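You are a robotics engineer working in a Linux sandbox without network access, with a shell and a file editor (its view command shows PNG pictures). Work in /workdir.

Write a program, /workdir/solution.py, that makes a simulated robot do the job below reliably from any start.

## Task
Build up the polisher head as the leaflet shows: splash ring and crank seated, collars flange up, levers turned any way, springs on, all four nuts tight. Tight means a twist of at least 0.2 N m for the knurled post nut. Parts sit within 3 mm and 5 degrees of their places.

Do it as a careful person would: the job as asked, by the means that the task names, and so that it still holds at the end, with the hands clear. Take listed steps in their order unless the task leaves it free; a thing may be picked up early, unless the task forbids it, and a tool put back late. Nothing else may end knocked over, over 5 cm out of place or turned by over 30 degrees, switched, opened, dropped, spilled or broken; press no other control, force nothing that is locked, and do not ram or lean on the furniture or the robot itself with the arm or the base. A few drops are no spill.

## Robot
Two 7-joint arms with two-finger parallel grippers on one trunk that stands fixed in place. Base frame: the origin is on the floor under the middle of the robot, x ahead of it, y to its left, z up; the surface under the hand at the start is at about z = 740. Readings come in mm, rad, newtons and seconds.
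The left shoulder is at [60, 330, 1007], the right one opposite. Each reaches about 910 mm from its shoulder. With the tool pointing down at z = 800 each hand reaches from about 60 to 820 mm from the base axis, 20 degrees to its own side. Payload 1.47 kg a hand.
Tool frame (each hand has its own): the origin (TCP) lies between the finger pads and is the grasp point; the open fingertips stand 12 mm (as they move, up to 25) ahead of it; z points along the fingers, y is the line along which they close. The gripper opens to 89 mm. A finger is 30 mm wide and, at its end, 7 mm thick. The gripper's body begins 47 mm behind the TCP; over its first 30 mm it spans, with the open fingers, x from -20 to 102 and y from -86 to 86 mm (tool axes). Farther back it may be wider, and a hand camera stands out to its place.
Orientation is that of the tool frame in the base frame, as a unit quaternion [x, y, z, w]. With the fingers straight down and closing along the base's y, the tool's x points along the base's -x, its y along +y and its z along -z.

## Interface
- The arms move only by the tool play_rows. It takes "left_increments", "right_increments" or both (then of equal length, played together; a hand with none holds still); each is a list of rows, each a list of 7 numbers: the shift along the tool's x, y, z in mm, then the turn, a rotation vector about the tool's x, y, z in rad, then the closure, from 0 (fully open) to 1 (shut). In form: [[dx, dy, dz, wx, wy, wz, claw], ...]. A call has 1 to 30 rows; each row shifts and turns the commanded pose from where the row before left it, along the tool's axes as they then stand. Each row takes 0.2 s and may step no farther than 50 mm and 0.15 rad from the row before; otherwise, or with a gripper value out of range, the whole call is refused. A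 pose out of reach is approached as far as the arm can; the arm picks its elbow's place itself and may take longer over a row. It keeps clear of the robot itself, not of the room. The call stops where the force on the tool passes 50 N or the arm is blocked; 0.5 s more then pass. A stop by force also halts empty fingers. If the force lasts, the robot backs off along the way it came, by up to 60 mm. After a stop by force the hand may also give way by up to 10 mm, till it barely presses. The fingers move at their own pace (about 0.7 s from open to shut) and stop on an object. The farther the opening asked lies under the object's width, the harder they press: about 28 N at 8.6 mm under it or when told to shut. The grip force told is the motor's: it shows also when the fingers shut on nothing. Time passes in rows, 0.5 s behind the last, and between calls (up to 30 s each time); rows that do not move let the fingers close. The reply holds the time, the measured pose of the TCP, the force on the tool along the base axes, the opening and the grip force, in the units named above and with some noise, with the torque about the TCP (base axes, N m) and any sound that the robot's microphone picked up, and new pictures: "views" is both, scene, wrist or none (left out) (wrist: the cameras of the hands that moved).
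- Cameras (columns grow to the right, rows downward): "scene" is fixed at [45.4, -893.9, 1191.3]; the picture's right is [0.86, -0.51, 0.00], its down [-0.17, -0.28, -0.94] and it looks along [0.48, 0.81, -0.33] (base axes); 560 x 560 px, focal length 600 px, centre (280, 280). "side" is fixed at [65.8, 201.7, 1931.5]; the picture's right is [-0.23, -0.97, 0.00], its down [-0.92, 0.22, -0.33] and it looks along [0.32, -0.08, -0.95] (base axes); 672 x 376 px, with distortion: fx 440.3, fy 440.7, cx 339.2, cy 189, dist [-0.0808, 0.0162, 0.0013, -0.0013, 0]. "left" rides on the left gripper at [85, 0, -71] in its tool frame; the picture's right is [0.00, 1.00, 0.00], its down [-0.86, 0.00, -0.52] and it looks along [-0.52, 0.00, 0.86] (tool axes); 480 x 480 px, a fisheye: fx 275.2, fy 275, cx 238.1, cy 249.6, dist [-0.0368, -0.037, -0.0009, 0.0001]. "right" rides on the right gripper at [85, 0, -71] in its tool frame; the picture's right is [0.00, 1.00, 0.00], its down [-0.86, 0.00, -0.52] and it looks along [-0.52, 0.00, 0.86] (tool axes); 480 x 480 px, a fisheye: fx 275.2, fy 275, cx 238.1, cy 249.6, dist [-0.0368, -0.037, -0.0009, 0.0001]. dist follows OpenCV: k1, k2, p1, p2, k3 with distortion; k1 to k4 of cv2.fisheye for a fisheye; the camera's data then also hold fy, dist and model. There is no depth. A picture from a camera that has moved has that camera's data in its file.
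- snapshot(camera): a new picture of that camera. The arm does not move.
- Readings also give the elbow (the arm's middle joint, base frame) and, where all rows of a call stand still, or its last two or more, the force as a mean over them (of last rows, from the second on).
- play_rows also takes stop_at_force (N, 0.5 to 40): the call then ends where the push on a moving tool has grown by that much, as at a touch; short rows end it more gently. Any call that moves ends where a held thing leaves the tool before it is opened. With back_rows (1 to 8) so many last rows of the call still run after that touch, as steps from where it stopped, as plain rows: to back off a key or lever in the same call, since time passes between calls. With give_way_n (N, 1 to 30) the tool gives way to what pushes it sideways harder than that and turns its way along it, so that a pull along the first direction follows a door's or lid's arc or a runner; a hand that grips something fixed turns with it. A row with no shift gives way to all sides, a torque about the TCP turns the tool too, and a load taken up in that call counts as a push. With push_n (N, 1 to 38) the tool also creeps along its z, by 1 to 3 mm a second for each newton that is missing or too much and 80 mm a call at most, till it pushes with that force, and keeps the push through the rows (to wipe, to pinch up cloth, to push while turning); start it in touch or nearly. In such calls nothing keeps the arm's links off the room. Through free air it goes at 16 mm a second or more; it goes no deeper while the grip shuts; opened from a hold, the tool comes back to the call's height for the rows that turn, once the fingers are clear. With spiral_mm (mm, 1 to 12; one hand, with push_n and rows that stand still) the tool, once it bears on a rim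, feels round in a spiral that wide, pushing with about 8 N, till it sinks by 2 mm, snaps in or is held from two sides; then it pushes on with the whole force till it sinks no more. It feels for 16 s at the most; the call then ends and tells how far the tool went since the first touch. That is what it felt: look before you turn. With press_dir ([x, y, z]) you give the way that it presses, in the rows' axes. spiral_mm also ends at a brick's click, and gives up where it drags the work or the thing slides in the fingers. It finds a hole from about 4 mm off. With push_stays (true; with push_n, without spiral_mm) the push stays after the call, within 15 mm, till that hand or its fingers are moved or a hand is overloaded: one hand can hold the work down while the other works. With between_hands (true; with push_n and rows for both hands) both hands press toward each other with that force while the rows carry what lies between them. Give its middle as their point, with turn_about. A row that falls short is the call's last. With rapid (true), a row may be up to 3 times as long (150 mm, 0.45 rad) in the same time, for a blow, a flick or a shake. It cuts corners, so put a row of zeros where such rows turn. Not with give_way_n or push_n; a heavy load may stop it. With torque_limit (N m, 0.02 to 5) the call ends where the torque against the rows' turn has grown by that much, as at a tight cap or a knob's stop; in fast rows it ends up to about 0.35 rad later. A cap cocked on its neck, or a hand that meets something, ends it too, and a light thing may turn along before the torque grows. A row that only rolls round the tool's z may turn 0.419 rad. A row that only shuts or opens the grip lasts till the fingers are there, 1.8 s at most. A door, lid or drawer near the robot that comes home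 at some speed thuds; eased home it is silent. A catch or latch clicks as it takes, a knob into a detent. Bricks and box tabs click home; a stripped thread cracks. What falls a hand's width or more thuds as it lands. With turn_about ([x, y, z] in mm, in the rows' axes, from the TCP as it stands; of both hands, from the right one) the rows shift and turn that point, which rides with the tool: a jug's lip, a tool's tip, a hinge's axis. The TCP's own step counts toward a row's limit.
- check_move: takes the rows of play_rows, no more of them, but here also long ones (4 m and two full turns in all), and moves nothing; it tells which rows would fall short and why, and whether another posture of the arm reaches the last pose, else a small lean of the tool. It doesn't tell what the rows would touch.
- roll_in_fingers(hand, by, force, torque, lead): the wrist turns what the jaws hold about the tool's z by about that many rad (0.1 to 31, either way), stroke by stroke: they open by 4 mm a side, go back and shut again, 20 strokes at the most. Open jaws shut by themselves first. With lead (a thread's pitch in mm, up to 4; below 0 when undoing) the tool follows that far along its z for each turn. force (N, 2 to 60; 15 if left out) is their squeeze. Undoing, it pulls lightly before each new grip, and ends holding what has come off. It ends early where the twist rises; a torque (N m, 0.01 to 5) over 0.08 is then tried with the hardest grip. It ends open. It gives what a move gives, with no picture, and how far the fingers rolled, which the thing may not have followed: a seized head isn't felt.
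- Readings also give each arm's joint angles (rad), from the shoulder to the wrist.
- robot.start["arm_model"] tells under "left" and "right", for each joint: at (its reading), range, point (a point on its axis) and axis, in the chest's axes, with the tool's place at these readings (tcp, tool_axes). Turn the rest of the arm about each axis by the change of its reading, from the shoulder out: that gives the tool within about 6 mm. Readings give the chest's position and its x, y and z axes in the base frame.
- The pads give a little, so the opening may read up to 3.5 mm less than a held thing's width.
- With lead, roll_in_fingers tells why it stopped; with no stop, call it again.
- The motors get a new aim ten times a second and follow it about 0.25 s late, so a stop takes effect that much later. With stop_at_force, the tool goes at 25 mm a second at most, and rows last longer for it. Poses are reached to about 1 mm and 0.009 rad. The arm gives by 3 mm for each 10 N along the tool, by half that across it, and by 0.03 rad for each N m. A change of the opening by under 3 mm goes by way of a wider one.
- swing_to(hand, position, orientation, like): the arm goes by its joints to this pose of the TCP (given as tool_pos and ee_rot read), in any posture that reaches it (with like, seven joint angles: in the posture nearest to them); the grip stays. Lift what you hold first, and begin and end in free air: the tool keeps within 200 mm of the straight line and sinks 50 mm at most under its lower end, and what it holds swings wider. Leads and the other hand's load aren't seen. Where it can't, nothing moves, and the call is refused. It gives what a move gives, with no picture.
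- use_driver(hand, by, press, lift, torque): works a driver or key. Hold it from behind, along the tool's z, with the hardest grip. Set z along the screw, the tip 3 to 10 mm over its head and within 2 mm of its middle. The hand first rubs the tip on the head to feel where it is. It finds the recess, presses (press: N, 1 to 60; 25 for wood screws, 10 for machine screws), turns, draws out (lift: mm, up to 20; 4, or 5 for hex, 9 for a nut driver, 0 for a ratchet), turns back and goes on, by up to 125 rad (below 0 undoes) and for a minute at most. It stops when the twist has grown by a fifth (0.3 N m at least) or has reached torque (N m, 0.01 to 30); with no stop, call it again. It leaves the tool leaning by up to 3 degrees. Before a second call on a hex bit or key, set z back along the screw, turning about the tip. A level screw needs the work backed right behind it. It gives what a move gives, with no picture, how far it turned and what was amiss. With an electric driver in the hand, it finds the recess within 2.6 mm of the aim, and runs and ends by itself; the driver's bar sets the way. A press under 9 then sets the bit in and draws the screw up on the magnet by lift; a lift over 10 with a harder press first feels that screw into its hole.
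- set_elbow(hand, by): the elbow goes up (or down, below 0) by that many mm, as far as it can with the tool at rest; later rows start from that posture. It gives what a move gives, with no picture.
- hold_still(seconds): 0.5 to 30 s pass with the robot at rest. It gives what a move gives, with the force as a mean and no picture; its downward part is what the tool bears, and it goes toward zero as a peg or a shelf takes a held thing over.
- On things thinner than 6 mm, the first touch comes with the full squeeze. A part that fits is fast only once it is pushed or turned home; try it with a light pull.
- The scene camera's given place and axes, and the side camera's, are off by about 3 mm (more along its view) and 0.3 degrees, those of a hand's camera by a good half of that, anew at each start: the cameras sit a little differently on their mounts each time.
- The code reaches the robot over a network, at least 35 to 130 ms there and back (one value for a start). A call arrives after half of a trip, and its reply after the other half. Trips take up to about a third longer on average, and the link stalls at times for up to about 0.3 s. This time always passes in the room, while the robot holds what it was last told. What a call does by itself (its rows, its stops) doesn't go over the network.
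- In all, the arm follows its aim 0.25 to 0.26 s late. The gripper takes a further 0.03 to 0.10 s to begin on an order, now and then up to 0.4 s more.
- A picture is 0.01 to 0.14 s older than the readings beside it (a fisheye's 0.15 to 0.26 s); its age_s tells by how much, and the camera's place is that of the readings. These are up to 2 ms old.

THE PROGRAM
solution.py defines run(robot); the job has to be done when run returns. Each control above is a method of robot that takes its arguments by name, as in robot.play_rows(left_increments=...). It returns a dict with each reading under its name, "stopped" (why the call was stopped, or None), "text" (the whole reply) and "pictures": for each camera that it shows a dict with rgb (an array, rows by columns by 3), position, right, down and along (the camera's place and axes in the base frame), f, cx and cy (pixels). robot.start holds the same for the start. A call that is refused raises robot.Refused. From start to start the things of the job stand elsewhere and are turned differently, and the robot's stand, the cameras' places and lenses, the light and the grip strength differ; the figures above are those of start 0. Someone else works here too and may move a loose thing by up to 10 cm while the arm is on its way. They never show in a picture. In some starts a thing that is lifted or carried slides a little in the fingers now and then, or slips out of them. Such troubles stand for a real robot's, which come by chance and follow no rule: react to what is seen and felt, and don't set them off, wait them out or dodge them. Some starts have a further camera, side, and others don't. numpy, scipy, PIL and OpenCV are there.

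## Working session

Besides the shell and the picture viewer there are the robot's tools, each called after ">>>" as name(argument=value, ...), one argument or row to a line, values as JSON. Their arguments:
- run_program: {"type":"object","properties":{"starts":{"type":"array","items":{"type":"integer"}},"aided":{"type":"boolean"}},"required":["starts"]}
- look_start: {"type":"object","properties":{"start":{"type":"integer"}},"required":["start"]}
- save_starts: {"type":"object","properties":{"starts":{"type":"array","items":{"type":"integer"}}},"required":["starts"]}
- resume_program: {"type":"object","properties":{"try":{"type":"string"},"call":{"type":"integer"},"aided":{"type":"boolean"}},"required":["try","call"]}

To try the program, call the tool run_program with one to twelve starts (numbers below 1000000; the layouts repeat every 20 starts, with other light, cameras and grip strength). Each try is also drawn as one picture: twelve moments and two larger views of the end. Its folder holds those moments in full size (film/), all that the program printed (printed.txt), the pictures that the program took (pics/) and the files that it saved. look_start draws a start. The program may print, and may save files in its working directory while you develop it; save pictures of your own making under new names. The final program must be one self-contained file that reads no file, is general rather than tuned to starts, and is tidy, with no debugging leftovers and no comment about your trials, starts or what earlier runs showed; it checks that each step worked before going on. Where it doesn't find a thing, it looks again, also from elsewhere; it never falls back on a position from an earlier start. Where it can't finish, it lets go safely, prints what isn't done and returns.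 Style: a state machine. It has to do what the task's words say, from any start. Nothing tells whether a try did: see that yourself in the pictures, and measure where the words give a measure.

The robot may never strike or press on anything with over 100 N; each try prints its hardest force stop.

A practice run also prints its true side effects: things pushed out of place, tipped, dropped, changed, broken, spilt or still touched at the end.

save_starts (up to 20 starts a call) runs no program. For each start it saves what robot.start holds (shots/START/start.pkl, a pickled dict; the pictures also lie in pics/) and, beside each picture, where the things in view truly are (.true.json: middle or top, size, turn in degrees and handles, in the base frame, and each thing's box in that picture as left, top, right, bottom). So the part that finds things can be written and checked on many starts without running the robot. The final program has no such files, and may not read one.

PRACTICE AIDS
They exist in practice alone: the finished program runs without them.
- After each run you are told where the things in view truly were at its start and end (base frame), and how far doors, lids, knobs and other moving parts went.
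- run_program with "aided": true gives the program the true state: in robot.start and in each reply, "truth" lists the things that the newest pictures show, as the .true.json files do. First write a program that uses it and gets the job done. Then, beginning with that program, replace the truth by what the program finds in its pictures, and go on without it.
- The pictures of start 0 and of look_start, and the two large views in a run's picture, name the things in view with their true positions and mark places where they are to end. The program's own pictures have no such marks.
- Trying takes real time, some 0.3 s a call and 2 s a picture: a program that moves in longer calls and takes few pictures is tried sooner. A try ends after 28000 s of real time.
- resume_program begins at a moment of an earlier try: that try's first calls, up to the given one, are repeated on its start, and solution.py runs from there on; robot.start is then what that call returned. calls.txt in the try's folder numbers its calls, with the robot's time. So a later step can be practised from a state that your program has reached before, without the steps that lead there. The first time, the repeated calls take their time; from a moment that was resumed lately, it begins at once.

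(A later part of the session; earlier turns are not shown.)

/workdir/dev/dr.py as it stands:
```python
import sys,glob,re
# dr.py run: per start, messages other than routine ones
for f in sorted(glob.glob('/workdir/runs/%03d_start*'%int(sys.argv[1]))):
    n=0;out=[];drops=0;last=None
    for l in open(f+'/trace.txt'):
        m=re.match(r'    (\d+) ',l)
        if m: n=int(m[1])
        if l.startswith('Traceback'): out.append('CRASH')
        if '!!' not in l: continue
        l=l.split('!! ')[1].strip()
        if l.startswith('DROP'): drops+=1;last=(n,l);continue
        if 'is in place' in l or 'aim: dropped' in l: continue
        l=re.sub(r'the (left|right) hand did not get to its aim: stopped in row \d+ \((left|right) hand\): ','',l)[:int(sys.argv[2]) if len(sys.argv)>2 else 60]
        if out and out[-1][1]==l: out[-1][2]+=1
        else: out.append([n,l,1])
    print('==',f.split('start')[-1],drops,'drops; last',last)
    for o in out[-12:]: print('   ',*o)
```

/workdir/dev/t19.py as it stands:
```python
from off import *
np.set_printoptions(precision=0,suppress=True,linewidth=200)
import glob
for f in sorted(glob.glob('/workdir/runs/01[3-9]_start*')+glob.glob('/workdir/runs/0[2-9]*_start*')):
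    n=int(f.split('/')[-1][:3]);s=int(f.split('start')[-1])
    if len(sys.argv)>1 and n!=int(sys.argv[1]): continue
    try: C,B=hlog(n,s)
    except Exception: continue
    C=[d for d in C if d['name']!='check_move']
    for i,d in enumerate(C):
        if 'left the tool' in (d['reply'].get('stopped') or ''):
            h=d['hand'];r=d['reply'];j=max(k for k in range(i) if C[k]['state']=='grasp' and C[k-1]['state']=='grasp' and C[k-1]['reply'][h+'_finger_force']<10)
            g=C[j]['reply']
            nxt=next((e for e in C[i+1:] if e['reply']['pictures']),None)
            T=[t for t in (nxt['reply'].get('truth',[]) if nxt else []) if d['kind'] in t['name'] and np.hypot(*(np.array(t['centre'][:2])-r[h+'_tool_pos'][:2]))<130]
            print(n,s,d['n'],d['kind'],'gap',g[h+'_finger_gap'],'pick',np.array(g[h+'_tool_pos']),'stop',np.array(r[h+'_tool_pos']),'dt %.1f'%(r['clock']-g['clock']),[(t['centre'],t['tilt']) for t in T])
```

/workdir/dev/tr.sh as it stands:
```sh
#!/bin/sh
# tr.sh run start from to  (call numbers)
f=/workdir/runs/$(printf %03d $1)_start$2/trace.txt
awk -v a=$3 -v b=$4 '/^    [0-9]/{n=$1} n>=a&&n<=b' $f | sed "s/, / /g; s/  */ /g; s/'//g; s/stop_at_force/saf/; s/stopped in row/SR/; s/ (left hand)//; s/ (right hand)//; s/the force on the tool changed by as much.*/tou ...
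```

>>> run_program(
  starts=[122,124,125,127,128,130,131,132,133,135,136,138],
)

```text
start 122: the program ran to its end; ended at 1327 s after 586 calls; force stops 0; side effects: none; picture: runs/028_start122/film.png
truly, at the start (base frame, mm): splash ring middle [534.0, 346.0, 748.0], turned 5.0 degrees; orbit crank middle [356.0, 363.0, 753.0], turned 39.0 degrees; post collar middle [357.0, 230.0, 755.0], turned 59.0 degrees; loose clamp lever middle [649.0, -41.0, 751.0], turned -91.0 degrees; pressure spring middle [572.0, -92.0, 749.0], turned 111.0 degrees; post collar middle [295.0, 137.0, 755.0], turned 176.0 degrees; loose clamp lever middle [544.0, -182.0, 764.0], turned -2.0 degrees; pressure spring middle [286.0, -66.0, 749.0], turned -16.0 degrees; post collar middle [429.0, 541.0, 755.0], turned -75.0 degrees; loose clamp lever middle [673.0, -273.0, 751.0], turned 160.0 degrees; pressure spring middle [445.0, -81.0, 749.0], turned -78.0 degrees; post collar middle [506.0, 575.0, 755.0], turned 88.0 degrees; loose clamp lever middle [743.0, -369.0, 751.0], turned -91.0 degrees; pressure spring middle [357.0, -89.0, 749.0], turned -62.0 degrees; knurled post nut middle [388.0, -434.0, 748.0], turned 115.0 degrees; knurled post nut middle [459.0, -307.0, 748.0], turned -95.0 degrees
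truly, at the end (base frame, mm): splash ring middle [471.0, 70.0, 794.0], turned -25.0 degrees; orbit crank middle [472.0, 70.0, 805.0], turned -88.0 degrees; post collar middle [378.0, -24.0, 801.0], turned 29.0 degrees; loose clamp lever middle [557.0, 151.0, 828.0], turned -137.0 degrees; pressure spring middle [377.0, -24.0, 844.0], turned 127.0 degrees; post collar middle [378.0, 164.0, 801.0], turned -163.0 degrees; loose clamp lever middle [552.0, -15.0, 828.0], turned 134.0 degrees; pressure spring middle [377.0, 164.0, 844.0], turned -1.0 degrees; post collar middle [566.0, 164.0, 801.0], turned -120.0 degrees; loose clamp lever middle [392.0, 156.0, 828.0], turned -44.0 degrees; pressure spring middle [566.0, 164.0, 844.0], turned -48.0 degrees; post collar middle [566.0, -23.0, 801.0], turned 24.0 degrees; loose clamp lever middle [392.0, -17.0, 828.0], turned 15.0 degrees; pressure spring middle [567.0, -24.0, 844.0], turned -48.0 degrees; knurled post nut middle [566.0, 164.0, 861.0], turned -179.0 degrees; knurled post nut middle [566.0, -24.0, 861.0], turned -123.0 degrees

start 124: the program ran to its end; ended at 1130 s after 512 calls; force stops 0; side effects: none; picture: runs/028_start124/film.png
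truly, at the start (base frame, mm): splash ring middle [699.0, 220.0, 748.0], turned -66.0 degrees; orbit crank middle [640.0, 453.0, 753.0], turned -51.0 degrees; post collar middle [369.0, 19.0, 755.0], turned -98.0 degrees; loose clamp lever middle [675.0, -356.0, 751.0], turned 38.0 degrees; pressure spring middle [415.0, -216.0, 749.0], turned 109.0 degrees; post collar middle [386.0, 128.0, 755.0], turned -103.0 degrees; loose clamp lever middle [647.0, -225.0, 751.0], turned 70.0 degrees; pressure spring middle [392.0, -468.0, 749.0], turned -19.0 degrees; post collar middle [390.0, 335.0, 755.0], turned -2.0 degrees; loose clamp lever middle [594.0, -515.0, 751.0], turned 61.0 degrees; pressure spring middle [684.0, -512.0, 749.0], turned -40.0 degrees; post collar middle [490.0, 210.0, 755.0], turned -27.0 degrees; loose clamp lever middle [385.0, -352.0, 751.0], turned -102.0 degrees; pressure spring middle [494.0, -231.0, 749.0], turned 122.0 degrees; knurled post nut middle [372.0, -220.0, 748.0], turned -174.0 degrees; knurled post nut middle [365.0, -114.0, 748.0], turned -6.0 degrees
truly, at the end (base frame, mm): splash ring middle [522.0, -29.0, 794.0], turned -20.0 degrees; orbit crank middle [522.0, -30.0, 805.0], turned -91.0 degrees; post collar middle [616.0, 64.0, 801.0], turned -84.0 degrees; loose clamp lever middle [607.0, 50.0, 828.0], turned -135.0 degrees; pressure spring middle [427.0, -125.0, 844.0], turned 123.0 degrees; post collar middle [428.0, -124.0, 801.0], turned -118.0 degrees; loose clamp lever middle [602.0, -116.0, 828.0], turned 135.0 degrees; pressure spring middle [427.0, 64.0, 844.0], turned 54.0 degrees; post collar middle [616.0, -124.0, 801.0], turned -68.0 degrees; loose clamp lever middle [436.0, -110.0, 828.0],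 turned 46.0 degrees; pressure spring middle [616.0, 64.0, 844.0], turned 0.0 degrees; post collar middle [428.0, 64.0, 801.0], turned -44.0 degrees; loose clamp lever middle [442.0, 55.0, 828.0], turned -45.0 degrees; pressure spring middle [617.0, -124.0, 844.0], turned 135.0 degrees; knurled post nut middle [428.0, 64.0, 861.0], turned 177.0 degrees; knurled post nut middle [428.0, -124.0, 861.0], turned -18.0 degrees

start 125: the program ran to its end; ended at 1110 s after 507 calls; force stops 0; side effects: none; picture: runs/028_start125/film.png
truly, at the start (base frame, mm): splash ring middle [630.0, 217.0, 748.0], turned 162.0 degrees; orbit crank middle [325.0, 469.0, 753.0], turned 155.0 degrees; post collar middle [331.0, 203.0, 755.0], turned -155.0 degrees; loose clamp lever middle [543.0, -259.0, 751.0], turned 170.0 degrees; pressure spring middle [596.0, 71.0, 749.0], turned 80.0 degrees; post collar middle [243.0, 179.0, 755.0], turned 54.0 degrees; loose clamp lever middle [558.0, -341.0, 751.0], turned 60.0 degrees; pressure spring middle [607.0, -164.0, 749.0], turned -78.0 degrees; post collar middle [370.0, 342.0, 755.0], turned -153.0 degrees; loose clamp lever middle [237.0, -401.0, 751.0], turned -93.0 degrees; pressure spring middle [343.0, -233.0, 749.0], turned 148.0 degrees; post collar middle [346.0, 130.0, 755.0], turned -88.0 degrees; loose clamp lever middle [362.0, -397.0, 751.0], turned -152.0 degrees; pressure spring middle [344.0, -462.0, 749.0], turned 57.0 degrees; knurled post nut middle [269.0, 111.0, 748.0], turned -122.0 degrees; knurled post nut middle [249.0, 20.0, 748.0], turned 111.0 degrees
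truly, at the end (base frame, mm): splash ring middle [422.0, -29.0, 794.0], turned 118.0 degrees; orbit crank middle [422.0, -30.0, 805.0], turned -90.0 degrees; post collar middle [328.0, -124.0, 801.0], turned 175.0 degrees; loose clamp lever middle [507.0, 50.0, 828.0], turned -136.0 degrees; pressure spring middle [327.0, -124.0, 844.0], turned 51.0 degrees; post collar middle [516.0, 64.0, 801.0], turned 69.0 degrees; loose clamp lever middle [503.0, -115.0, 828.0], turned 133.0 degrees; pressure spring middle [516.0, 64.0, 844.0], turned -48.0 degrees; post collar middle [516.0, -124.0, 801.0], turned 159.0 degrees; loose clamp lever middle [342.0, -117.0, 828.0], turned 15.0 degrees; pressure spring middle [328.0, 64.0, 844.0], turned 177.0 degrees; post collar middle [328.0, 64.0, 801.0], turned -77.0 degrees; loose clamp lever middle [342.0, 55.0, 828.0], turned -45.0 degrees; pressure spring middle [516.0, -124.0, 844.0], turned 105.0 degrees; knurled post nut middle [516.0, -124.0, 861.0], turned -152.0 degrees; knurled post nut middle [328.0, -124.0, 861.0], turned 54.0 degrees

start 127: the program ran to its end; ended at 1131 s after 506 calls; force stops 0; side effects: none; picture: runs/028_start127/film.png
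truly, at the start (base frame, mm): splash ring middle [558.0, 240.0, 748.0], turned -8.0 degrees; orbit crank middle [537.0, 402.0, 753.0], turned -112.0 degrees; post collar middle [354.0, 277.0, 755.0], turned 129.0 degrees; loose clamp lever middle [334.0, -284.0, 751.0], turned 136.0 degrees; pressure spring middle [268.0, -284.0, 749.0], turned -100.0 degrees; post collar middle [270.0, 286.0, 755.0], turned -88.0 degrees; loose clamp lever middle [347.0, -513.0, 751.0], turned 75.0 degrees; pressure spring middle [277.0, -82.0, 749.0], turned 176.0 degrees; post collar middle [286.0, 353.0, 755.0], turned 138.0 degrees; loose clamp lever middle [521.0, -263.0, 757.0], turned 3.0 degrees; pressure spring middle [599.0, -273.0, 749.0], turned 141.0 degrees; post collar middle [246.0, 464.0, 755.0], turned 67.0 degrees; loose clamp lever middle [574.0, -405.0, 751.0], turned 147.0 degrees; pressure spring middle [386.0, -182.0, 749.0], turned -29.0 degrees; knurled post nut middle [245.0, -217.0, 748.0], turned 98.0 degrees; knurled post nut middle [332.0, -180.0, 748.0], turned -122.0 degrees
truly, at the end (base frame, mm): splash ring middle [421.0, -30.0, 794.0], turned -52.0 degrees; orbit crank middle [422.0, -30.0, 805.0], turned -87.0 degrees; post collar middle [328.0, -124.0, 801.0], turned 89.0 degrees; loose clamp lever middle [337.0, -111.0, 828.0], turned 43.0 degrees; pressure spring middle [516.0, 64.0, 844.0], turned -71.0 degrees; post collar middle [516.0, 63.0, 801.0], turned -103.0 degrees; loose clamp lever middle [342.0, 55.0, 828.0], turned -45.0 degrees; pressure spring middle [327.0, -124.0, 844.0], turned 159.0 degrees; post collar middle [516.0, -125.0, 801.0], turned 92.0 degrees; loose clamp lever middle [516.0, 48.0, 828.0], turned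 -103.0 degrees; pressure spring middle [516.0, -125.0, 844.0], turned 156.0 degrees; post collar middle [328.0, 64.0, 801.0], turned -9.0 degrees; loose clamp lever middle [502.0, -115.0, 828.0], turned 134.0 degrees; pressure spring middle [327.0, 64.0, 844.0], turned -15.0 degrees; knurled post nut middle [516.0, 64.0, 861.0], turned 89.0 degrees; knurled post nut middle [328.0, -124.0, 861.0], turned -126.0 degrees

start 128: the program ran to its end; ended at 1177 s after 507 calls; force stops 0; side effects: none; picture: runs/028_start128/film.png
truly, at the start (base frame, mm): splash ring middle [629.0, 299.0, 748.0], turned 108.0 degrees; orbit crank middle [429.0, 523.0, 753.0], turned -72.0 degrees; post collar middle [335.0, 307.0, 755.0], turned 89.0 degrees; loose clamp lever middle [621.0, -228.0, 751.0], turned -174.0 degrees; pressure spring middle [379.0, -147.0, 749.0], turned -2.0 degrees; post collar middle [356.0, 432.0, 755.0], turned -105.0 degrees; loose clamp lever middle [650.0, -393.0, 751.0], turned 105.0 degrees; pressure spring middle [293.0, -148.0, 749.0], turned 68.0 degrees; post collar middle [393.0, 264.0, 755.0], turned 7.0 degrees; loose clamp lever middle [624.0, -300.0, 751.0], turned 4.0 degrees; pressure spring middle [264.0, -81.0, 749.0], turned -64.0 degrees; post collar middle [466.0, 407.0, 755.0], turned -70.0 degrees; loose clamp lever middle [486.0, -160.0, 751.0], turned -98.0 degrees; pressure spring middle [465.0, -488.0, 749.0], turned 12.0 degrees; knurled post nut middle [318.0, -32.0, 748.0], turned 42.0 degrees; knurled post nut middle [449.0, -330.0, 748.0], turned -141.0 degrees
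truly, at the end (base frame, mm): splash ring middle [473.0, 19.0, 794.0], turned 77.0 degrees; orbit crank middle [472.0, 20.0, 805.0], turned -92.0 degrees; post collar middle [566.0, 113.0, 801.0], turned 69.0 degrees; loose clamp lever middle [558.0, 100.0, 828.0], turned -135.0 degrees; pressure spring middle [566.0, -75.0, 844.0], turned 6.0 degrees; post collar middle [378.0, 114.0, 801.0], turned -179.0 degrees; loose clamp lever middle [391.0, 105.0, 828.0], turned -48.0 degrees; pressure spring middle [378.0, 114.0, 844.0], turned 81.0 degrees; post collar middle [378.0, -74.0, 801.0], turned -48.0 degrees; loose clamp lever middle [552.0, -66.0, 828.0], turned 135.0 degrees; pressure spring middle [378.0, -75.0, 844.0], turned -80.0 degrees; post collar middle [566.0, -74.0, 801.0], turned -106.0 degrees; loose clamp lever middle [387.0, -61.0, 828.0], turned 44.0 degrees; pressure spring middle [567.0, 114.0, 844.0], turned 72.0 degrees; knurled post nut middle [378.0, -74.0, 861.0], turned 8.0 degrees; knurled post nut middle [566.0, -74.0, 861.0], turned -133.0 degrees

start 130: the program ran to its end; ended at 1251 s after 543 calls; force stops 0; side effects: none; picture: runs/028_start130/film.png
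truly, at the start (base frame, mm): splash ring middle [496.0, 218.0, 748.0], turned -101.0 degrees; orbit crank middle [303.0, 302.0, 753.0], turned -98.0 degrees; post collar middle [262.0, 112.0, 755.0], turned -45.0 degrees; loose clamp lever middle [566.0, -456.0, 751.0], turned -27.0 degrees; pressure spring middle [587.0, -85.0, 749.0], turned -142.0 degrees; post collar middle [268.0, -32.0, 755.0], turned -114.0 degrees; loose clamp lever middle [410.0, -276.0, 754.0], turned -126.0 degrees; pressure spring middle [581.0, -300.0, 749.0], turned 115.0 degrees; post collar middle [251.0, 212.0, 755.0], turned 74.0 degrees; loose clamp lever middle [500.0, -190.0, 760.0], turned -173.0 degrees; pressure spring middle [513.0, -302.0, 749.0], turned 15.0 degrees; post collar middle [605.0, 420.0, 755.0], turned 129.0 degrees; loose clamp lever middle [258.0, -486.0, 751.0], turned -91.0 degrees; pressure spring middle [371.0, -477.0, 749.0], turned -101.0 degrees; knurled post nut middle [430.0, -383.0, 748.0], turned -14.0 degrees; knurled post nut middle [309.0, -239.0, 748.0], turned 56.0 degrees
truly, at the end (base frame, mm): splash ring middle [423.0, -31.0, 794.0], turned -115.0 degrees; orbit crank middle [422.0, -30.0, 805.0], turned -90.0 degrees; post collar middle [328.0, -125.0, 801.0], turned -59.0 degrees; loose clamp lever middle [502.0, -116.0, 828.0], turned 136.0 degrees; pressure spring middle [328.0, -125.0, 844.0], turned -126.0 degrees; post collar middle [328.0, 64.0, 801.0], turned -108.0 degrees; loose clamp lever middle [333.0, -109.0, 828.0], turned 59.0 degrees; pressure spring middle [516.0, -124.0, 844.0], turned 131.0 degrees; post collar middle [516.0, -125.0, 801.0], turned 60.0 degrees; loose clamp lever middle [344.0, 63.0, 828.0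], turned -15.0 degrees; pressure spring middle [327.0, 64.0, 844.0], turned 57.0 degrees; post collar middle [516.0, 63.0, 801.0], turned 92.0 degrees; loose clamp lever middle [507.0, 50.0, 828.0], turned -135.0 degrees; pressure spring middle [516.0, 64.0, 844.0], turned -42.0 degrees; knurled post nut middle [328.0, -124.0, 861.0], turned 9.0 degrees; knurled post nut middle [328.0, 64.0, 861.0], turned 65.0 degrees

start 131: the program ran to its end; ended at 1051 s after 486 calls; force stops 0; side effects: none; picture: runs/028_start131/film.png
truly, at the start (base frame, mm): splash ring middle [533.0, 322.0, 748.0], turned 101.0 degrees; orbit crank middle [546.0, 535.0, 753.0], turned -160.0 degrees; post collar middle [381.0, 395.0, 755.0], turned 27.0 degrees; loose clamp lever middle [399.0, -255.0, 751.0], turned -13.0 degrees; pressure spring middle [603.0, -85.0, 749.0], turned 92.0 degrees; post collar middle [375.0, 494.0, 755.0], turned 10.0 degrees; loose clamp lever middle [539.0, -234.0, 763.0], turned 175.0 degrees; pressure spring middle [296.0, -151.0, 749.0], turned -173.0 degrees; post collar middle [470.0, 527.0, 755.0], turned -91.0 degrees; loose clamp lever middle [491.0, -443.0, 751.0], turned -75.0 degrees; pressure spring middle [474.0, -76.0, 749.0], turned 178.0 degrees; post collar middle [295.0, 241.0, 755.0], turned -33.0 degrees; loose clamp lever middle [679.0, -347.0, 751.0], turned -141.0 degrees; pressure spring middle [287.0, 21.0, 749.0], turned -12.0 degrees; knurled post nut middle [421.0, -433.0, 748.0], turned -18.0 degrees; knurled post nut middle [392.0, -312.0, 748.0], turned -115.0 degrees
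truly, at the end (base frame, mm): splash ring middle [472.0, 69.0, 794.0], turned 71.0 degrees; orbit crank middle [472.0, 70.0, 805.0], turned -90.0 degrees; post collar middle [566.0, -24.0, 801.0], turned -19.0 degrees; loose clamp lever middle [552.0, -15.0, 828.0], turned 133.0 degrees; pressure spring middle [566.0, -24.0, 844.0], turned 92.0 degrees; post collar middle [378.0, -25.0, 801.0], turned -69.0 degrees; loose clamp lever middle [379.0, -8.0, 828.0], turned 73.0 degrees; pressure spring middle [566.0, 164.0, 844.0], turned -132.0 degrees; post collar middle [378.0, 164.0, 801.0], turned -151.0 degrees; loose clamp lever middle [391.0, 155.0, 828.0], turned -46.0 degrees; pressure spring middle [378.0, -25.0, 844.0], turned -168.0 degrees; post collar middle [566.0, 164.0, 801.0], turned -38.0 degrees; loose clamp lever middle [557.0, 150.0, 828.0], turned -135.0 degrees; pressure spring middle [377.0, 164.0, 844.0], turned -12.0 degrees; knurled post nut middle [566.0, 164.0, 861.0], turned 38.0 degrees; knurled post nut middle [378.0, -24.0, 861.0], turned -112.0 degrees

start 132: the program ran to its end; ended at 1155 s after 530 calls; force stops 0; side effects: none; picture: runs/028_start132/film.png
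truly, at the start (base frame, mm): splash ring middle [508.0, 375.0, 748.0], turned 84.0 degrees; orbit crank middle [289.0, 321.0, 753.0], turned -61.0 degrees; post collar middle [247.0, 175.0, 755.0], turned -129.0 degrees; loose clamp lever middle [574.0, -81.0, 751.0], turned -99.0 degrees; pressure spring middle [257.0, -94.0, 749.0], turned 67.0 degrees; post collar middle [266.0, 43.0, 755.0], turned -129.0 degrees; loose clamp lever middle [484.0, -394.0, 751.0], turned -150.0 degrees; pressure spring middle [381.0, -185.0, 749.0], turned -7.0 degrees; post collar middle [336.0, 434.0, 755.0], turned 16.0 degrees; loose clamp lever middle [248.0, -369.0, 751.0], turned -97.0 degrees; pressure spring middle [602.0, -262.0, 749.0], turned 109.0 degrees; post collar middle [281.0, 509.0, 755.0], turned 19.0 degrees; loose clamp lever middle [427.0, -26.0, 754.0], turned -128.0 degrees; pressure spring middle [313.0, -206.0, 749.0], turned -101.0 degrees; knurled post nut middle [332.0, -46.0, 748.0], turned 99.0 degrees; knurled post nut middle [341.0, -122.0, 748.0], turned 161.0 degrees
truly, at the end (base frame, mm): splash ring middle [423.0, 120.0, 794.0], turned 54.0 degrees; orbit crank middle [422.0, 120.0, 805.0], turned -90.0 degrees; post collar middle [516.0, 214.0, 801.0], turned -112.0 degrees; loose clamp lever middle [502.0, 35.0, 828.0], turned 134.0 degrees; pressure spring middle [516.0, 25.0, 844.0], turned 62.0 degrees; post collar middle [328.0, 26.0, 801.0], turned -129.0 degrees; loose clamp lever middle [341.0, 205.0, 828.0], turned -46.0 degrees; pressure spring middle [328.0, 214.0, 844.0], turned 38.0 degrees; post collar middle [516.0, 26.0, 801.0], turned -43.0 degrees; loose clamp lever middle [336.0, 40.0, 828.0], turned 47.0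 degrees; pressure spring middle [516.0, 214.0, 844.0], turned 173.0 degrees; post collar middle [328.0, 214.0, 801.0], turned -44.0 degrees; loose clamp lever middle [507.0, 200.0, 828.0], turned -135.0 degrees; pressure spring middle [328.0, 25.0, 844.0], turned -71.0 degrees; knurled post nut middle [516.0, 214.0, 861.0], turned 123.0 degrees; knurled post nut middle [328.0, 214.0, 861.0], turned 168.0 degrees

start 133: the program ran to its end; ended at 1269 s after 587 calls; force stops 0; side effects: none; picture: runs/028_start133/film.png
truly, at the start (base frame, mm): splash ring middle [503.0, 364.0, 748.0], turned -4.0 degrees; orbit crank middle [361.0, 564.0, 753.0], turned -118.0 degrees; post collar middle [256.0, 37.0, 755.0], turned -142.0 degrees; loose clamp lever middle [250.0, -127.0, 751.0], turned 71.0 degrees; pressure spring middle [648.0, -159.0, 749.0], turned -168.0 degrees; post collar middle [366.0, 384.0, 755.0], turned -45.0 degrees; loose clamp lever middle [283.0, -267.0, 751.0], turned -111.0 degrees; pressure spring middle [269.0, 109.0, 749.0], turned 16.0 degrees; post collar middle [303.0, 398.0, 755.0], turned 144.0 degrees; loose clamp lever middle [521.0, -127.0, 754.0], turned 76.0 degrees; pressure spring middle [409.0, -333.0, 749.0], turned -89.0 degrees; post collar middle [268.0, 213.0, 755.0], turned 44.0 degrees; loose clamp lever middle [465.0, -256.0, 763.0], turned 1.0 degrees; pressure spring middle [383.0, -33.0, 749.0], turned -59.0 degrees; knurled post nut middle [316.0, -88.0, 748.0], turned 55.0 degrees; knurled post nut middle [389.0, -157.0, 748.0], turned -3.0 degrees
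truly, at the end (base frame, mm): splash ring middle [422.0, 120.0, 794.0], turned -34.0 degrees; orbit crank middle [422.0, 119.0, 805.0], turned -90.0 degrees; post collar middle [328.0, 25.0, 801.0], turned -127.0 degrees; loose clamp lever middle [502.0, 34.0, 828.0], turned 139.0 degrees; pressure spring middle [328.0, 25.0, 844.0], turned -138.0 degrees; post collar middle [516.0, 26.0, 801.0], turned -91.0 degrees; loose clamp lever middle [507.0, 200.0, 828.0], turned -136.0 degrees; pressure spring middle [516.0, 214.0, 844.0], turned 46.0 degrees; post collar middle [328.0, 214.0, 801.0], turned 34.0 degrees; loose clamp lever middle [337.0, 39.0, 828.0], turned 44.0 degrees; pressure spring middle [327.0, 214.0, 844.0], turned -15.0 degrees; post collar middle [516.0, 214.0, 801.0], turned 59.0 degrees; loose clamp lever middle [342.0, 205.0, 828.0], turned -45.0 degrees; pressure spring middle [516.0, 25.0, 844.0], turned -59.0 degrees; knurled post nut middle [516.0, 26.0, 861.0], turned 33.0 degrees; knurled post nut middle [516.0, 214.0, 861.0], turned 17.0 degrees

start 135: the program ran to its end; ended at 1156 s after 518 calls; force stops 0; side effects: none; picture: runs/028_start135/film.png
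truly, at the start (base frame, mm): splash ring middle [453.0, 218.0, 748.0], turned -98.0 degrees; orbit crank middle [547.0, 488.0, 753.0], turned -26.0 degrees; post collar middle [496.0, 377.0, 755.0], turned 120.0 degrees; loose clamp lever middle [592.0, -282.0, 751.0], turned -139.0 degrees; pressure spring middle [530.0, -190.0, 749.0], turned 61.0 degrees; post collar middle [329.0, 362.0, 755.0], turned 118.0 degrees; loose clamp lever middle [488.0, -342.0, 763.0], turned -50.0 degrees; pressure spring middle [312.0, -299.0, 749.0], turned -56.0 degrees; post collar middle [291.0, 187.0, 755.0], turned 107.0 degrees; loose clamp lever middle [322.0, -456.0, 751.0], turned -81.0 degrees; pressure spring middle [257.0, -339.0, 749.0], turned 36.0 degrees; post collar middle [383.0, 419.0, 755.0], turned 91.0 degrees; loose clamp lever middle [483.0, -492.0, 754.0], turned -28.0 degrees; pressure spring middle [250.0, -432.0, 749.0], turned 83.0 degrees; knurled post nut middle [268.0, -218.0, 748.0], turned -14.0 degrees; knurled post nut middle [423.0, -432.0, 748.0], turned -94.0 degrees
truly, at the end (base frame, mm): splash ring middle [422.0, -30.0, 794.0], turned -126.0 degrees; orbit crank middle [422.0, -30.0, 805.0], turned -92.0 degrees; post collar middle [516.0, 64.0, 801.0], turned 92.0 degrees; loose clamp lever middle [507.0, 50.0, 828.0], turned -137.0 degrees; pressure spring middle [516.0, -125.0, 844.0], turned 75.0 degrees; post collar middle [516.0, -124.0, 801.0], turned 70.0 degrees; loose clamp lever middle [502.0, -116.0, 828.0], turned 137.0 degrees; pressure spring middle [517.0, 64.0, 844.0], turned -19.0 degrees; post collar middle [328.0, 64.0, 801.0], turned 86.0 degrees; loose clamp lever middle [342.0, -117.0, 828.0], turned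 16.0 degrees; pressure spring middle [327.0, 64.0, 844.0], turned 95.0 degrees; post collar middle [328.0, -125.0, 801.0], turned 14.0 degrees; loose clamp lever middle [341.0, 55.0, 828.0], turned -47.0 degrees; pressure spring middle [327.0, -124.0, 844.0], turned 142.0 degrees; knurled post nut middle [516.0, -124.0, 861.0], turned -39.0 degrees; knurled post nut middle [516.0, 64.0, 861.0], turned -57.0 degrees

start 136: the program ran to its end; ended at 1149 s after 549 calls; force stops 0; side effects: none; picture: runs/028_start136/film.png
truly, at the start (base frame, mm): splash ring middle [602.0, 266.0, 748.0], turned -91.0 degrees; orbit crank middle [677.0, 430.0, 753.0], turned -102.0 degrees; post collar middle [448.0, 267.0, 755.0], turned -40.0 degrees; loose clamp lever middle [356.0, -231.0, 751.0], turned -162.0 degrees; pressure spring middle [299.0, 29.0, 749.0], turned -180.0 degrees; post collar middle [308.0, -45.0, 755.0], turned 153.0 degrees; loose clamp lever middle [658.0, -268.0, 751.0], turned -120.0 degrees; pressure spring middle [647.0, -109.0, 749.0], turned 2.0 degrees; post collar middle [334.0, 194.0, 755.0], turned 113.0 degrees; loose clamp lever middle [466.0, -156.0, 751.0], turned 44.0 degrees; pressure spring middle [424.0, -468.0, 749.0], turned -27.0 degrees; post collar middle [536.0, 397.0, 755.0], turned -89.0 degrees; loose clamp lever middle [563.0, -488.0, 751.0], turned 131.0 degrees; pressure spring middle [327.0, -406.0, 749.0], turned -79.0 degrees; knurled post nut middle [349.0, -338.0, 748.0], turned -153.0 degrees; knurled post nut middle [289.0, -149.0, 748.0], turned 159.0 degrees
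truly, at the end (base frame, mm): splash ring middle [473.0, 19.0, 794.0], turned -120.0 degrees; orbit crank middle [472.0, 20.0, 805.0], turned -91.0 degrees; post collar middle [566.0, -74.0, 801.0], turned -69.0 degrees; loose clamp lever middle [392.0, 105.0, 828.0], turned -45.0 degrees; pressure spring middle [377.0, 114.0, 844.0], turned -162.0 degrees; post collar middle [378.0, 114.0, 801.0], turned 173.0 degrees; loose clamp lever middle [552.0, -66.0, 828.0], turned 134.0 degrees; pressure spring middle [566.0, -75.0, 844.0], turned 1.0 degrees; post collar middle [378.0, -75.0, 801.0], turned 83.0 degrees; loose clamp lever middle [387.0, -61.0, 828.0], turned 44.0 degrees; pressure spring middle [378.0, -75.0, 844.0], turned 35.0 degrees; post collar middle [566.0, 114.0, 801.0], turned -119.0 degrees; loose clamp lever middle [558.0, 100.0, 828.0], turned -134.0 degrees; pressure spring middle [566.0, 114.0, 844.0], turned -19.0 degrees; knurled post nut middle [378.0, -74.0, 861.0], turned -132.0 degrees; knurled post nut middle [378.0, 114.0, 861.0], turned 151.0 degrees

start 138: the program ran to its end; ended at 1099 s after 487 calls; force stops 0; side effects: none; picture: runs/028_start138/film.png
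truly, at the start (base frame, mm): splash ring middle [558.0, 311.0, 748.0], turned 0.0 degrees; orbit crank middle [618.0, 472.0, 753.0], turned -154.0 degrees; post collar middle [245.0, 454.0, 755.0], turned 44.0 degrees; loose clamp lever middle [247.0, 36.0, 751.0], turned 69.0 degrees; pressure spring middle [506.0, -467.0, 749.0], turned 32.0 degrees; post collar middle [252.0, 167.0, 755.0], turned 45.0 degrees; loose clamp lever middle [494.0, -232.0, 764.0], turned -2.0 degrees; pressure spring middle [280.0, -390.0, 749.0], turned 80.0 degrees; post collar middle [412.0, 284.0, 755.0], turned 172.0 degrees; loose clamp lever middle [493.0, -301.0, 764.0], turned 2.0 degrees; pressure spring middle [580.0, -413.0, 749.0], turned 101.0 degrees; post collar middle [337.0, 386.0, 755.0], turned -37.0 degrees; loose clamp lever middle [374.0, -256.0, 751.0], turned 99.0 degrees; pressure spring middle [571.0, -170.0, 749.0], turned -111.0 degrees; knurled post nut middle [361.0, -138.0, 748.0], turned 29.0 degrees; knurled post nut middle [242.0, -238.0, 748.0], turned -119.0 degrees
truly, at the end (base frame, mm): splash ring middle [422.0, 20.0, 794.0], turned -31.0 degrees; orbit crank middle [422.0, 20.0, 805.0], turned -91.0 degrees; post collar middle [328.0, -74.0, 801.0], turned -48.0 degrees; loose clamp lever middle [337.0, -61.0, 828.0], turned 45.0 degrees; pressure spring middle [327.0, 114.0, 844.0], turned 106.0 degrees; post collar middle [328.0, 114.0, 801.0], turned 39.0 degrees; loose clamp lever middle [502.0, -66.0, 828.0], turned 138.0 degrees; pressure spring middle [328.0, -75.0, 844.0], turned 136.0 degrees; post collar middle [516.0, -75.0, 801.0], turned 143.0 degrees; loose clamp lever middle [515.0, 98.0, 828.0], turned -105.0 degrees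; pressure spring middle [516.0, 114.0, 844.0], turned 161.0 degrees; post collar middle [516.0, 114.0, 801.0], turned -66.0 degrees; loose clamp lever middle [342.0, 105.0, 828.0], turned -45.0 degrees; pressure spring middle [516.0, -75.0, 844.0], turned -97.0 degrees; knurled post nut middle [328.0, -74.0, 861.0], turned 17.0 degrees; knurled post nut middle [328.0, 114.0, 861.0], turned -114.0 degrees
```

```bash
cd /workdir; python dev/dr.py 28 200; python dev/t19.py 28; grep -c "torque asked" runs/028_*/trace.txt | tr '\n' ' '; grep -c EXC runs/028_*/trace.txt | tr '\n' ' '
```

```text
== 122 0 drops; last None
    33 carry: the crank slipped 1
    307 carry: the held thing left the tool; the commanded pose is now the measured one 2
    586 the polisher head is built up 1
== 124 0 drops; last None
    512 the polisher head is built up 1
== 125 0 drops; last None
    236 carry: the held thing left the tool; the commanded pose is now the measured one 1
    507 the polisher head is built up 1
== 127 0 drops; last None
    506 the polisher head is built up 1
== 128 0 drops; last None
    507 the polisher head is built up 1
== 130 0 drops; last None
    100 a collar is not where it was 1
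    543 the polisher head is built up 1
== 131 0 drops; last None
    486 the polisher head is built up 1
== 132 0 drops; last None
    465 carry: the held thing left the tool; the commanded pose is now the measured one 1
    530 the polisher head is built up 1
== 133 0 drops; last None
    83 carry: the held thing left the tool; the commanded pose is now the measured one 1
    102 turn_over: the held thing left the tool; the commanded pose is now the measured one 1
    162 carry: the held thing left the tool; the commanded pose is now the measured one 1
    587 the polisher head is built up 1
== 135 0 drops; last None
    518 the polisher head is built up 1
== 136 0 drops; last None
    190 carry: the held thing left the tool; the commanded pose is now the measured one 3
    549 the polisher head is built up 1
== 138 0 drops; last None
    46 a collar is not where it was 1
    487 the polisher head is built up 1
28 122 307 nut gap 27.0 pick [ 458. -309.  767.] stop [ 506. -180.  915.] dt 4.1 []
28 122 321 nut gap 26.7 pick [ 459. -312.  769.] stop [ 463. -313.  794.] dt 2.3 []
28 125 236 spring gap 19.9 pick [597.  70. 768.] stop [548.  36. 915.] dt 3.6 []
28 132 465 nut gap 26.8 pick [ 408. -239.  767.] stop [336. -10. 916.] dt 4.5 []
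28 133 83 collar gap 32.1 pick [304. 398. 782.] stop [305. 345. 941.] dt 3.7 []
28 133 98 collar gap 26.0 pick [408. 323. 775.] stop [ 420.  300. 1000.] dt 8.3 []
28 133 162 collar gap 32.8 pick [509. 389. 784.] stop [482. 360. 941.] dt 3.5 []
28 136 190 lever gap 22.4 pick [ 366. -223.  771.] stop [ 362. -226.  792.] dt 2.3 []
28 136 206 lever gap 22.6 pick [ 365. -224.  771.] stop [ 362. -204.  917.] dt 3.6 []
28 136 362 nut gap 26.1 pick [ 469. -387.  766.] stop [ 469. -378.  915.] dt 3.5 []
runs/028_start122/trace.txt:4 runs/028_start124/trace.txt:4 runs/028_start125/trace.txt:4 runs/028_start127/trace.txt:4 runs/028_start128/trace.txt:4 runs/028_start130/trace.txt:4 runs/028_start131/trace.txt:4 runs/028_start132/trace.txt:4 runs/028_start133/trace.txt:4 runs/028_start135/trace.txt:4 runs/028_start136/trace.txt:4 runs/028_start138/trace.txt:4 runs/028_start122/trace.txt:0 runs/028_start124/trace.txt:0 runs/028_start125/trace.txt:0 runs/028_start127/trace.txt:0 runs/028_start128/trace.txt:0 runs/028_start130/trace.txt:0 runs/028_start131/trace.txt:0 runs/028_start132/trace.txt:0 runs/028_start133/trace.txt:0 runs/028_start135/trace.txt:0 runs/028_start136/trace.txt:0 runs/028_start138/trace.txt:0 
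```

```bash
cd /workdir; sh dev/tr.sh 28 136 180 222 170; echo; sh dev/tr.sh 28 122 26 45 170; echo;  sh dev/tr.sh 28 122 303 330 170
```

```text
 180 397s l n7 [377.6 -73.9 905.8] F [-0.1 -0.1 0.6] Tz 0.0 g 36.8 j1 0.6 j-1.4 PIC 
 !! the lever is in place
choose 397s 
inspect 397s lever [ 369.5 -222.6 759.9] tilt 13 yaw -162 f0.0
 181 401s l n18 [332.4 559.7 1024.8] F [-0.3 0.2 -0.2] Tz 0.01 g 36.8 j1 -0.2 j-1.3 
 182 403s r n9 [378.3 -284.6 905.5] F [-0.3 0.0 -0.1] Tz -0.01 g 88.9 j1 -0.1 j-0.3 PIC 
 183 405s r n6 [339.0 -169.2 905.2] F [-0.7 0.8 -0.3] Tz 0.03 g 88.9 j1 -0.0 j-0.0 PIC 
approach 405s lever [ 369.8 -222.5 759.9] tilt 13 yaw -161 f0.0
 185 409s r n8 [360.2 -225.0 808.5] F [-0.4 -0.3 0.2] Tz 0.04 g 37.5 j1 0.0 j-0.3 PIC 
 plan right seat [378.2 113.6 835. ] tilt 0 open 37.0 square True
grasp 409s lever [ 369.7 -222.5 759.9] tilt 13 yaw -161 f0.0
 186 410s r n2 [359.9 -226.7 807.5] F [-0.5 0.0 -0.3] Tz 0.03 g 37.5 j1 0.0 j-0.3 
 187 412s r n8 {saf: 6.0} [366.2 -223.2 770.6] F [0.4 -1.3 -0.7] Tz 0.0 g 37.5 j1 -0.0 j-0.2 
 188 413s r n1 [366.4 -223.0 770.8] F [1.3 0.6 0.6] Tz 0.0 g 22.4 j1 -0.0 j-0.3 
 189 415s r n4 [361.6 -226.2 791.7] F [0.2 0.1 0.2] Tz -0.05 g 0.2 j1 0.0 j-0.3 
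carry 415s lever [ 369.7 -222.5 759.9] tilt 13 yaw -161 f0.0
 190 416s r n26 [361.8 -226.0 791.8] F [-0.4 0.0 0.5] Tz 0.0 g 0.2 j1 0.0 j-0.3 PIC SR 1: the held thing left the tool; the commanded pose is now the measured one
 !! carry: the right hand did not get to its aim: SR 1: the held thing left the tool; the commanded pose is now the measured one
recover 416s lever [ 369.7 -222.5 759.9] tilt 13 yaw -161 f0.0
 191 417s r n3 [361.5 -226.2 791.6] F [0.6 -0.4 -1.2] Tz 0.02 g 0.2 j1 0.0 j-0.3 
 192 418s r n1 [361.5 -226.2 791.6] F [0.0 0.2 0.0] Tz -0.02 g 37.1 j1 0.0 j-0.3 
 193 419s r n4 [355.5 -227.3 815.7] F [-0.4 0.0 -0.7] Tz 0.01 g 37.1 j1 0.0 j-0.3 
 195 425s r n23 {saf: 12.0} [355.8 -229.2 929.9] F [0.3 0.3 -0.4] Tz -0.01 g 37.1 j1 0.0 j-0.2 
 197 426s r n4 [356.2 -229.4 959.9] F [0.3 -0.6 0.9] Tz 0.01 g 88.8 j1 -0.1 j-0.2 PIC 
choose 426s 
inspect 426s lever [ 367.3 -223.5 759.9] tilt 13 yaw -162 f0.0
 198 428s r n5 [375.6 -283.8 904.9] F [-0.1 0.1 -0.6] Tz -0.02 g 88.8 j1 -0.1 j-0.3 PIC 
 199 430s r n5 [337.0 -170.6 905.4] F [0.1 0.7 0.1] Tz -0.02 g 88.8 j1 0.0 j-0.0 PIC 
approach 430s lever [ 367.3 -223.4 759.9] tilt 13 yaw -162 f0.0
 201 433s r n8 [356.9 -227.4 806.5] F [0.4 0.1 0.9] Tz -0.03 g 36.6 j1 0.0 j-0.2 PIC 
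 plan right seat [378.2 113.6 835. ] tilt 0 open 37.0 square True
grasp 433s lever [ 366.9 -223.3 759.9] tilt 13 yaw -161 f0.0
 202 434s r n2 [356.9 -227.5 806.5] F [1.0 -0.5 0.1] Tz 0.0 g 36.6 j1 0.0 j-0.3 
 203 437s r n8 {saf: 6.0} [364.0 -224.4 771.5] F [-0.7 0.0 0.1] Tz 0.0 g 36.6 j1 0.0 j-0.2 
 204 438s r n1 [364.8 -224.2 771.0] F [0.4 -0.3 -0.2] Tz -0.02 g 22.6 j1 0.0 j-0.2 
 205 439s r n4 [359.5 -226.0 792.8] F [1.0 0.0 -1.6] Tz -0.03 g 22.6 j1 0.0 j-0.3 
carry 439s lever [ 366.9 -223.3 759.9] tilt 13 yaw -161 f0.0
 206 441s r n27 [361.6 -204.2 916.6] F [0.9 0.8 0.1] Tz 0.01 g 0.3 j1 0.0 j-0.3 PIC SR 8: the held thing left the tool; the commanded pose is now the measured one
 !! carry: the right hand did not get to its aim: SR 8: the held thing left the tool; the commanded pose is now the measured one
recover 441s lever [ 366.9 -223.3 759.9] tilt 13 yaw -161 f0.0
 207 442s r n3 [361.5 -205.3 916.1] F [0.7 0.9 0.2] Tz -0.03 g 0.3 j1 0.0 j-0.3 
 209 444s r n3 {saf: 12.0} [361.3 -205.9 929.1] F [0.3 0.2 -0.6] Tz 0.04 g 0.3 j1 0.0 j-0.3 
 211 445s r n4 [361.8 -206.2 960.1] F [0.2 -0.4 -0.3] Tz 0.0 g 88.6 j1 -0.0 j-0.3 PIC 
choose 445s 
inspect 445s lever [ 392.2 -166.9 759.9] tilt 13 yaw -112 f0.0
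 212 447s r n5 [413.6 -231.9 904.9] F [0.5 0.1 -0.7] Tz -0.01 g 88.6 j1 -0.1 j-0.3 PIC 
 213 449s r n5 [364.0 -122.7 906.4] F [-0.7 0.6 0.2] Tz 0.01 g 88.6 j1 0.0 j0.0 PIC 
approach 449s lever [ 392.4 -166.9 759.9] tilt 13 yaw -111 f0.0
 214 453s r n12 [326.8 -519.7 1025.2] F [-0.4 0.1 0.2] Tz -0.01 g 88.6 j1 -0.6 j0.2 
 216 459s l n25 [388.2 -177.2 806.1] F [0.3 0.2 0.1] Tz 0.0 g 36.8 j1 0.8 j-0.6 PIC 
 plan left seat [378.2 113.6 835. ] tilt 0 open 37.0 square True
grasp 459s lever [ 391.9 -166.5 759.9] tilt 13 yaw -112 f0.0
 217 460s l n2 [387.2 -176.9 806.4] F [-0.3 -0.3 -0.6] Tz -0.02 g 36.8 j1 0.8 j-0.6 
 218 462s l n8 {saf: 6.0} [391.1 -167.3 771.4] F [0.3 0.1 0.8] Tz 0.02 g 36.8 j1 0.8 j-0.6 
 219 463s l n1 [391.1 -167.4 771.8] F [0.1 1.0 0.5] Tz 0.03 g 22.3 j1 0.8 j-0.6 
 220 464s l n4 [388.9 -172.7 792.6] F [-0.4 0.3 -0.7] Tz -0.01 g 22.3 j1 0.8 j-0.6 
carry 464s lever [ 391.9 -166.5 759.9] tilt 13 yaw -112 f0.0
 221 469s l n20 [378.3 113.4 910.1] F [-0.2 -1.1 -1.2] Tz -0.04 g 22.3 j1 0.3 j-0.2 PIC 
 held [ 1.6 0. 11.8] d [1.6 0. 0.4] [-0. -0. 0.2]
seat 469s lever [ 391.9 -166.5 759.9] tilt 13 yaw -112 f0.0
 222 470s l n2 [377.8 114.5 909.9] F [0.0 0.5 -1.2] Tz 0.02 g 22.3 j1 0.3 j-0.3 

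 26 66s l n5 [404.7 397.8 906.4] F [-0.4 -0.5 -0.9] Tz 0.02 g 88.7 j1 -0.1 j2.0 PIC 
approach 66s crank [355.1 362.6 755. ] tilt 0 yaw 130 f0.0
 28 69s l n8 [354.7 363.1 798.9] F [0.0 -0.4 0.2] Tz 0.0 g 68.9 j1 -0.1 j2.2 PIC 
 plan left seat [472.6 71.1 807. ] tilt 0 open 69.0 square True
grasp 69s crank [355.1 363.5 755. ] tilt 0 yaw 131 f0.0
 29 70s l n2 [354.7 363.2 799.1] F [-0.2 0.2 -0.3] Tz 0.03 g 68.9 j1 -0.1 j2.2 
 30 72s l n7 {saf: 6.0} [355.1 363.5 766.3] F [0.5 0.3 -0.3] Tz -0.01 g 68.9 j1 -0.1 j2.2 
 31 73s l n1 [354.9 362.6 766.4] F [0.2 -0.6 0.4] Tz -0.01 g 56.2 j1 -0.1 j2.2 
 32 75s l n4 [355.7 363.7 788.0] F [0.1 -0.8 1.2] Tz 0.02 g 11.8 j1 -0.1 j2.2 
carry 75s crank [355.1 363.5 755. ] tilt 0 yaw 131 f0.0
 33 82s l n29 [473.2 72.4 847.6] F [-0.4 1.7 7.4] Tz 0.06 g 11.6 j1 0.4 j0.6 PIC 
 !! carry: the crank slipped
recover 82s crank [355.1 363.5 755. ] tilt 0 yaw 131 f0.0
 34 83s l n3 [473.3 72.4 847.6] F [-0.2 1.3 6.8] Tz -0.01 g 11.6 j1 0.4 j0.6 
 35 85s l n1 [473.5 72.3 847.8] F [-0.4 0.0 -0.6] Tz -0.01 g 68.4 j1 0.4 j0.6 
 36 86s l n4 [471.4 72.0 866.3] F [-0.8 -0.5 0.5] Tz 0.01 g 68.4 j1 0.4 j0.6 
 38 90s l n13 {saf: 12.0} [471.0 72.3 930.7] F [0.1 -0.1 0.3] Tz 0.0 g 68.4 j1 0.4 j0.6 
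 40 91s l n3 [470.3 72.7 959.7] F [0.3 0.4 -0.3] Tz 0.02 g 88.2 j1 0.4 j0.6 PIC 
choose 91s 
search 91s 
 41 96s l n22 [381.9 499.1 1026.6] F [-0.4 -0.2 0.3] Tz -0.02 g 88.2 j1 0.3 j-2.6 PIC 
 42 100s l n10 [401.7 179.7 1023.4] F [0.0 -0.4 0.6] Tz -0.02 g 88.2 j1 0.8 j-2.6 PIC 
 43 103s l n10 [596.2 399.8 1027.0] F [0.5 -0.7 0.6] Tz -0.02 g 88.2 j1 0.4 j-3.0 PIC 
 44 106s l n12 [424.0 71.5 975.2] F [0.3 0.7 -0.3] Tz -0.04 g 88.2 j1 0.8 j-2.5 PIC 
 45 110s l n14 [473.7 19.8 976.8] F [-0.7 -0.2 -0.6] Tz 0.03 g 88.2 j1 0.9 j-1.0 PIC 

 303 732s r n2 [459.0 -308.4 806.0] F [-0.3 0.4 0.5] Tz 0.02 g 39.6 j1 0.1 j-2.0 
 304 734s r n8 {saf: 6.0} [458.4 -308.9 766.5] F [0.3 0.7 -0.5] Tz 0.02 g 39.6 j1 0.1 j-2.0 
 305 736s r n1 [458.4 -308.9 766.7] F [0.0 0.3 1.3] Tz 0.0 g 27.0 j1 0.1 j-2.1 
 306 737s r n4 [457.6 -309.0 788.6] F [0.2 -0.3 -0.5] Tz -0.03 g 27.0 j1 0.1 j-2.1 
carry 737s nut [ 459. -308.8 756. ] tilt 0 yaw 0 f0.0
 307 740s r n17 [505.6 -180.2 914.6] F [0.6 0.1 0.5] Tz 0.01 g 0.0 j1 0.2 j-2.1 PIC SR 10: the held thing left the tool; the commanded pose is now the measured one
 !! carry: the right hand did not get to its aim: SR 10: the held thing left the tool; the commanded pose is now the measured one
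recover 740s nut [ 459. -308.8 756. ] tilt 0 yaw 0 f0.0
 308 741s r n3 [506.7 -183.2 915.1] F [-0.3 0.0 -0.9] Tz -0.03 g 0.0 j1 0.2 j-2.1 
 310 742s r n3 {saf: 12.0} [506.6 -183.5 929.8] F [0.2 -0.5 0.2] Tz 0.03 g 0.0 j1 0.2 j-2.1 
 312 744s r n3 [506.5 -184.4 959.6] F [0.2 0.5 0.6] Tz 0.01 g 88.8 j1 0.2 j-2.1 PIC 
choose 744s 
inspect 744s nut [ 458. -310.9 756. ] tilt 0 yaw 0 f0.0
 313 746s r n5 [506.5 -277.5 905.6] F [-0.7 -0.3 0.2] Tz -0.02 g 88.8 j1 0.1 j-2.0 PIC 
 314 747s r n5 [410.0 -343.0 904.3] F [0.2 0.1 0.8] Tz -0.01 g 88.8 j1 0.0 j-2.2 PIC 
approach 747s nut [ 459. -311.3 756. ] tilt 0 yaw 0 f0.0
 316 750s r n7 [456.2 -312.2 806.0] F [0.6 0.4 0.1] Tz -0.04 g 39.2 j1 0.1 j-2.1 PIC 
 plan right seat [566.3 -23.1 869. ] tilt 0 open 39.5 square True
grasp 750s nut [ 459.4 -311.8 756. ] tilt 0 yaw 0 f0.0
 317 752s r n2 [460.7 -311.5 805.7] F [0.2 0.6 -0.6] Tz -0.05 g 39.2 j1 0.1 j-2.1 
 318 754s r n8 {saf: 6.0} [459.2 -311.6 769.2] F [0.9 -0.9 0.3] Tz 0.0 g 39.2 j1 0.1 j-2.0 
 319 755s r n1 [459.2 -311.6 769.3] F [0.5 -0.6 0.4] Tz 0.02 g 26.7 j1 0.1 j-2.0 
 320 756s r n4 [460.2 -312.7 790.9] F [1.3 -0.2 -0.1] Tz -0.01 g 0.0 j1 0.1 j-2.0 
carry 756s nut [ 459.4 -311.8 756. ] tilt 0 yaw 0 f0.0
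 321 757s r n17 [462.7 -312.9 793.8] F [1.6 0.6 2.8] Tz 0.0 g 0.0 j1 0.1 j-2.0 PIC SR 1: the held thing left the tool; the commanded pose is now the measured one
 !! carry: the right hand did not get to its aim: SR 1: the held thing left the tool; the commanded pose is now the measured one
recover 757s nut [ 459.4 -311.8 756. ] tilt 0 yaw 0 f0.0
 322 758s r n3 [460.5 -312.9 791.1] F [0.2 -0.4 0.0] Tz 0.02 g 0.0 j1 0.1 j-2.0 
 323 760s r n1 [460.5 -312.9 791.0] F [-0.1 0.3 -0.9] Tz -0.01 g 39.9 j1 0.1 j-2.0 
 324 761s r n4 [460.1 -311.7 816.2] F [0.1 0.0 0.5] Tz 0.0 g 39.9 j1 0.1 j-2.0 
 326 766s r n23 {saf: 12.0} [460.3 -313.0 928.0] F [-0.1 0.4 -0.3] Tz -0.01 g 39.9 j1 0.1 j-2.0 
 328 768s r n3 [460.2 -313.2 960.7] F [0.5 -0.5 -0.8] Tz 0.0 g 88.8 j1 0.1 j-2.0 PIC 
choose 768s 
inspect 768s nut [ 458.5 -313. 756. ] tilt 0 yaw 0 f0.0
 329 770s r n5 [508.7 -279.5 905.2] F [0.2 0.1 0.7] Tz -0.01 g 88.8 j1 0.1 j-2.0 PIC 
 330 772s r n6 [408.2 -346.3 903.0] F [0.0 -0.4 -0.1] Tz -0.02 g 88.8 j1 0.0 j-2.2 PIC 
approach 772s nut [ 458.5 -313.2 756. ] tilt 0 yaw 0 f0.0
```

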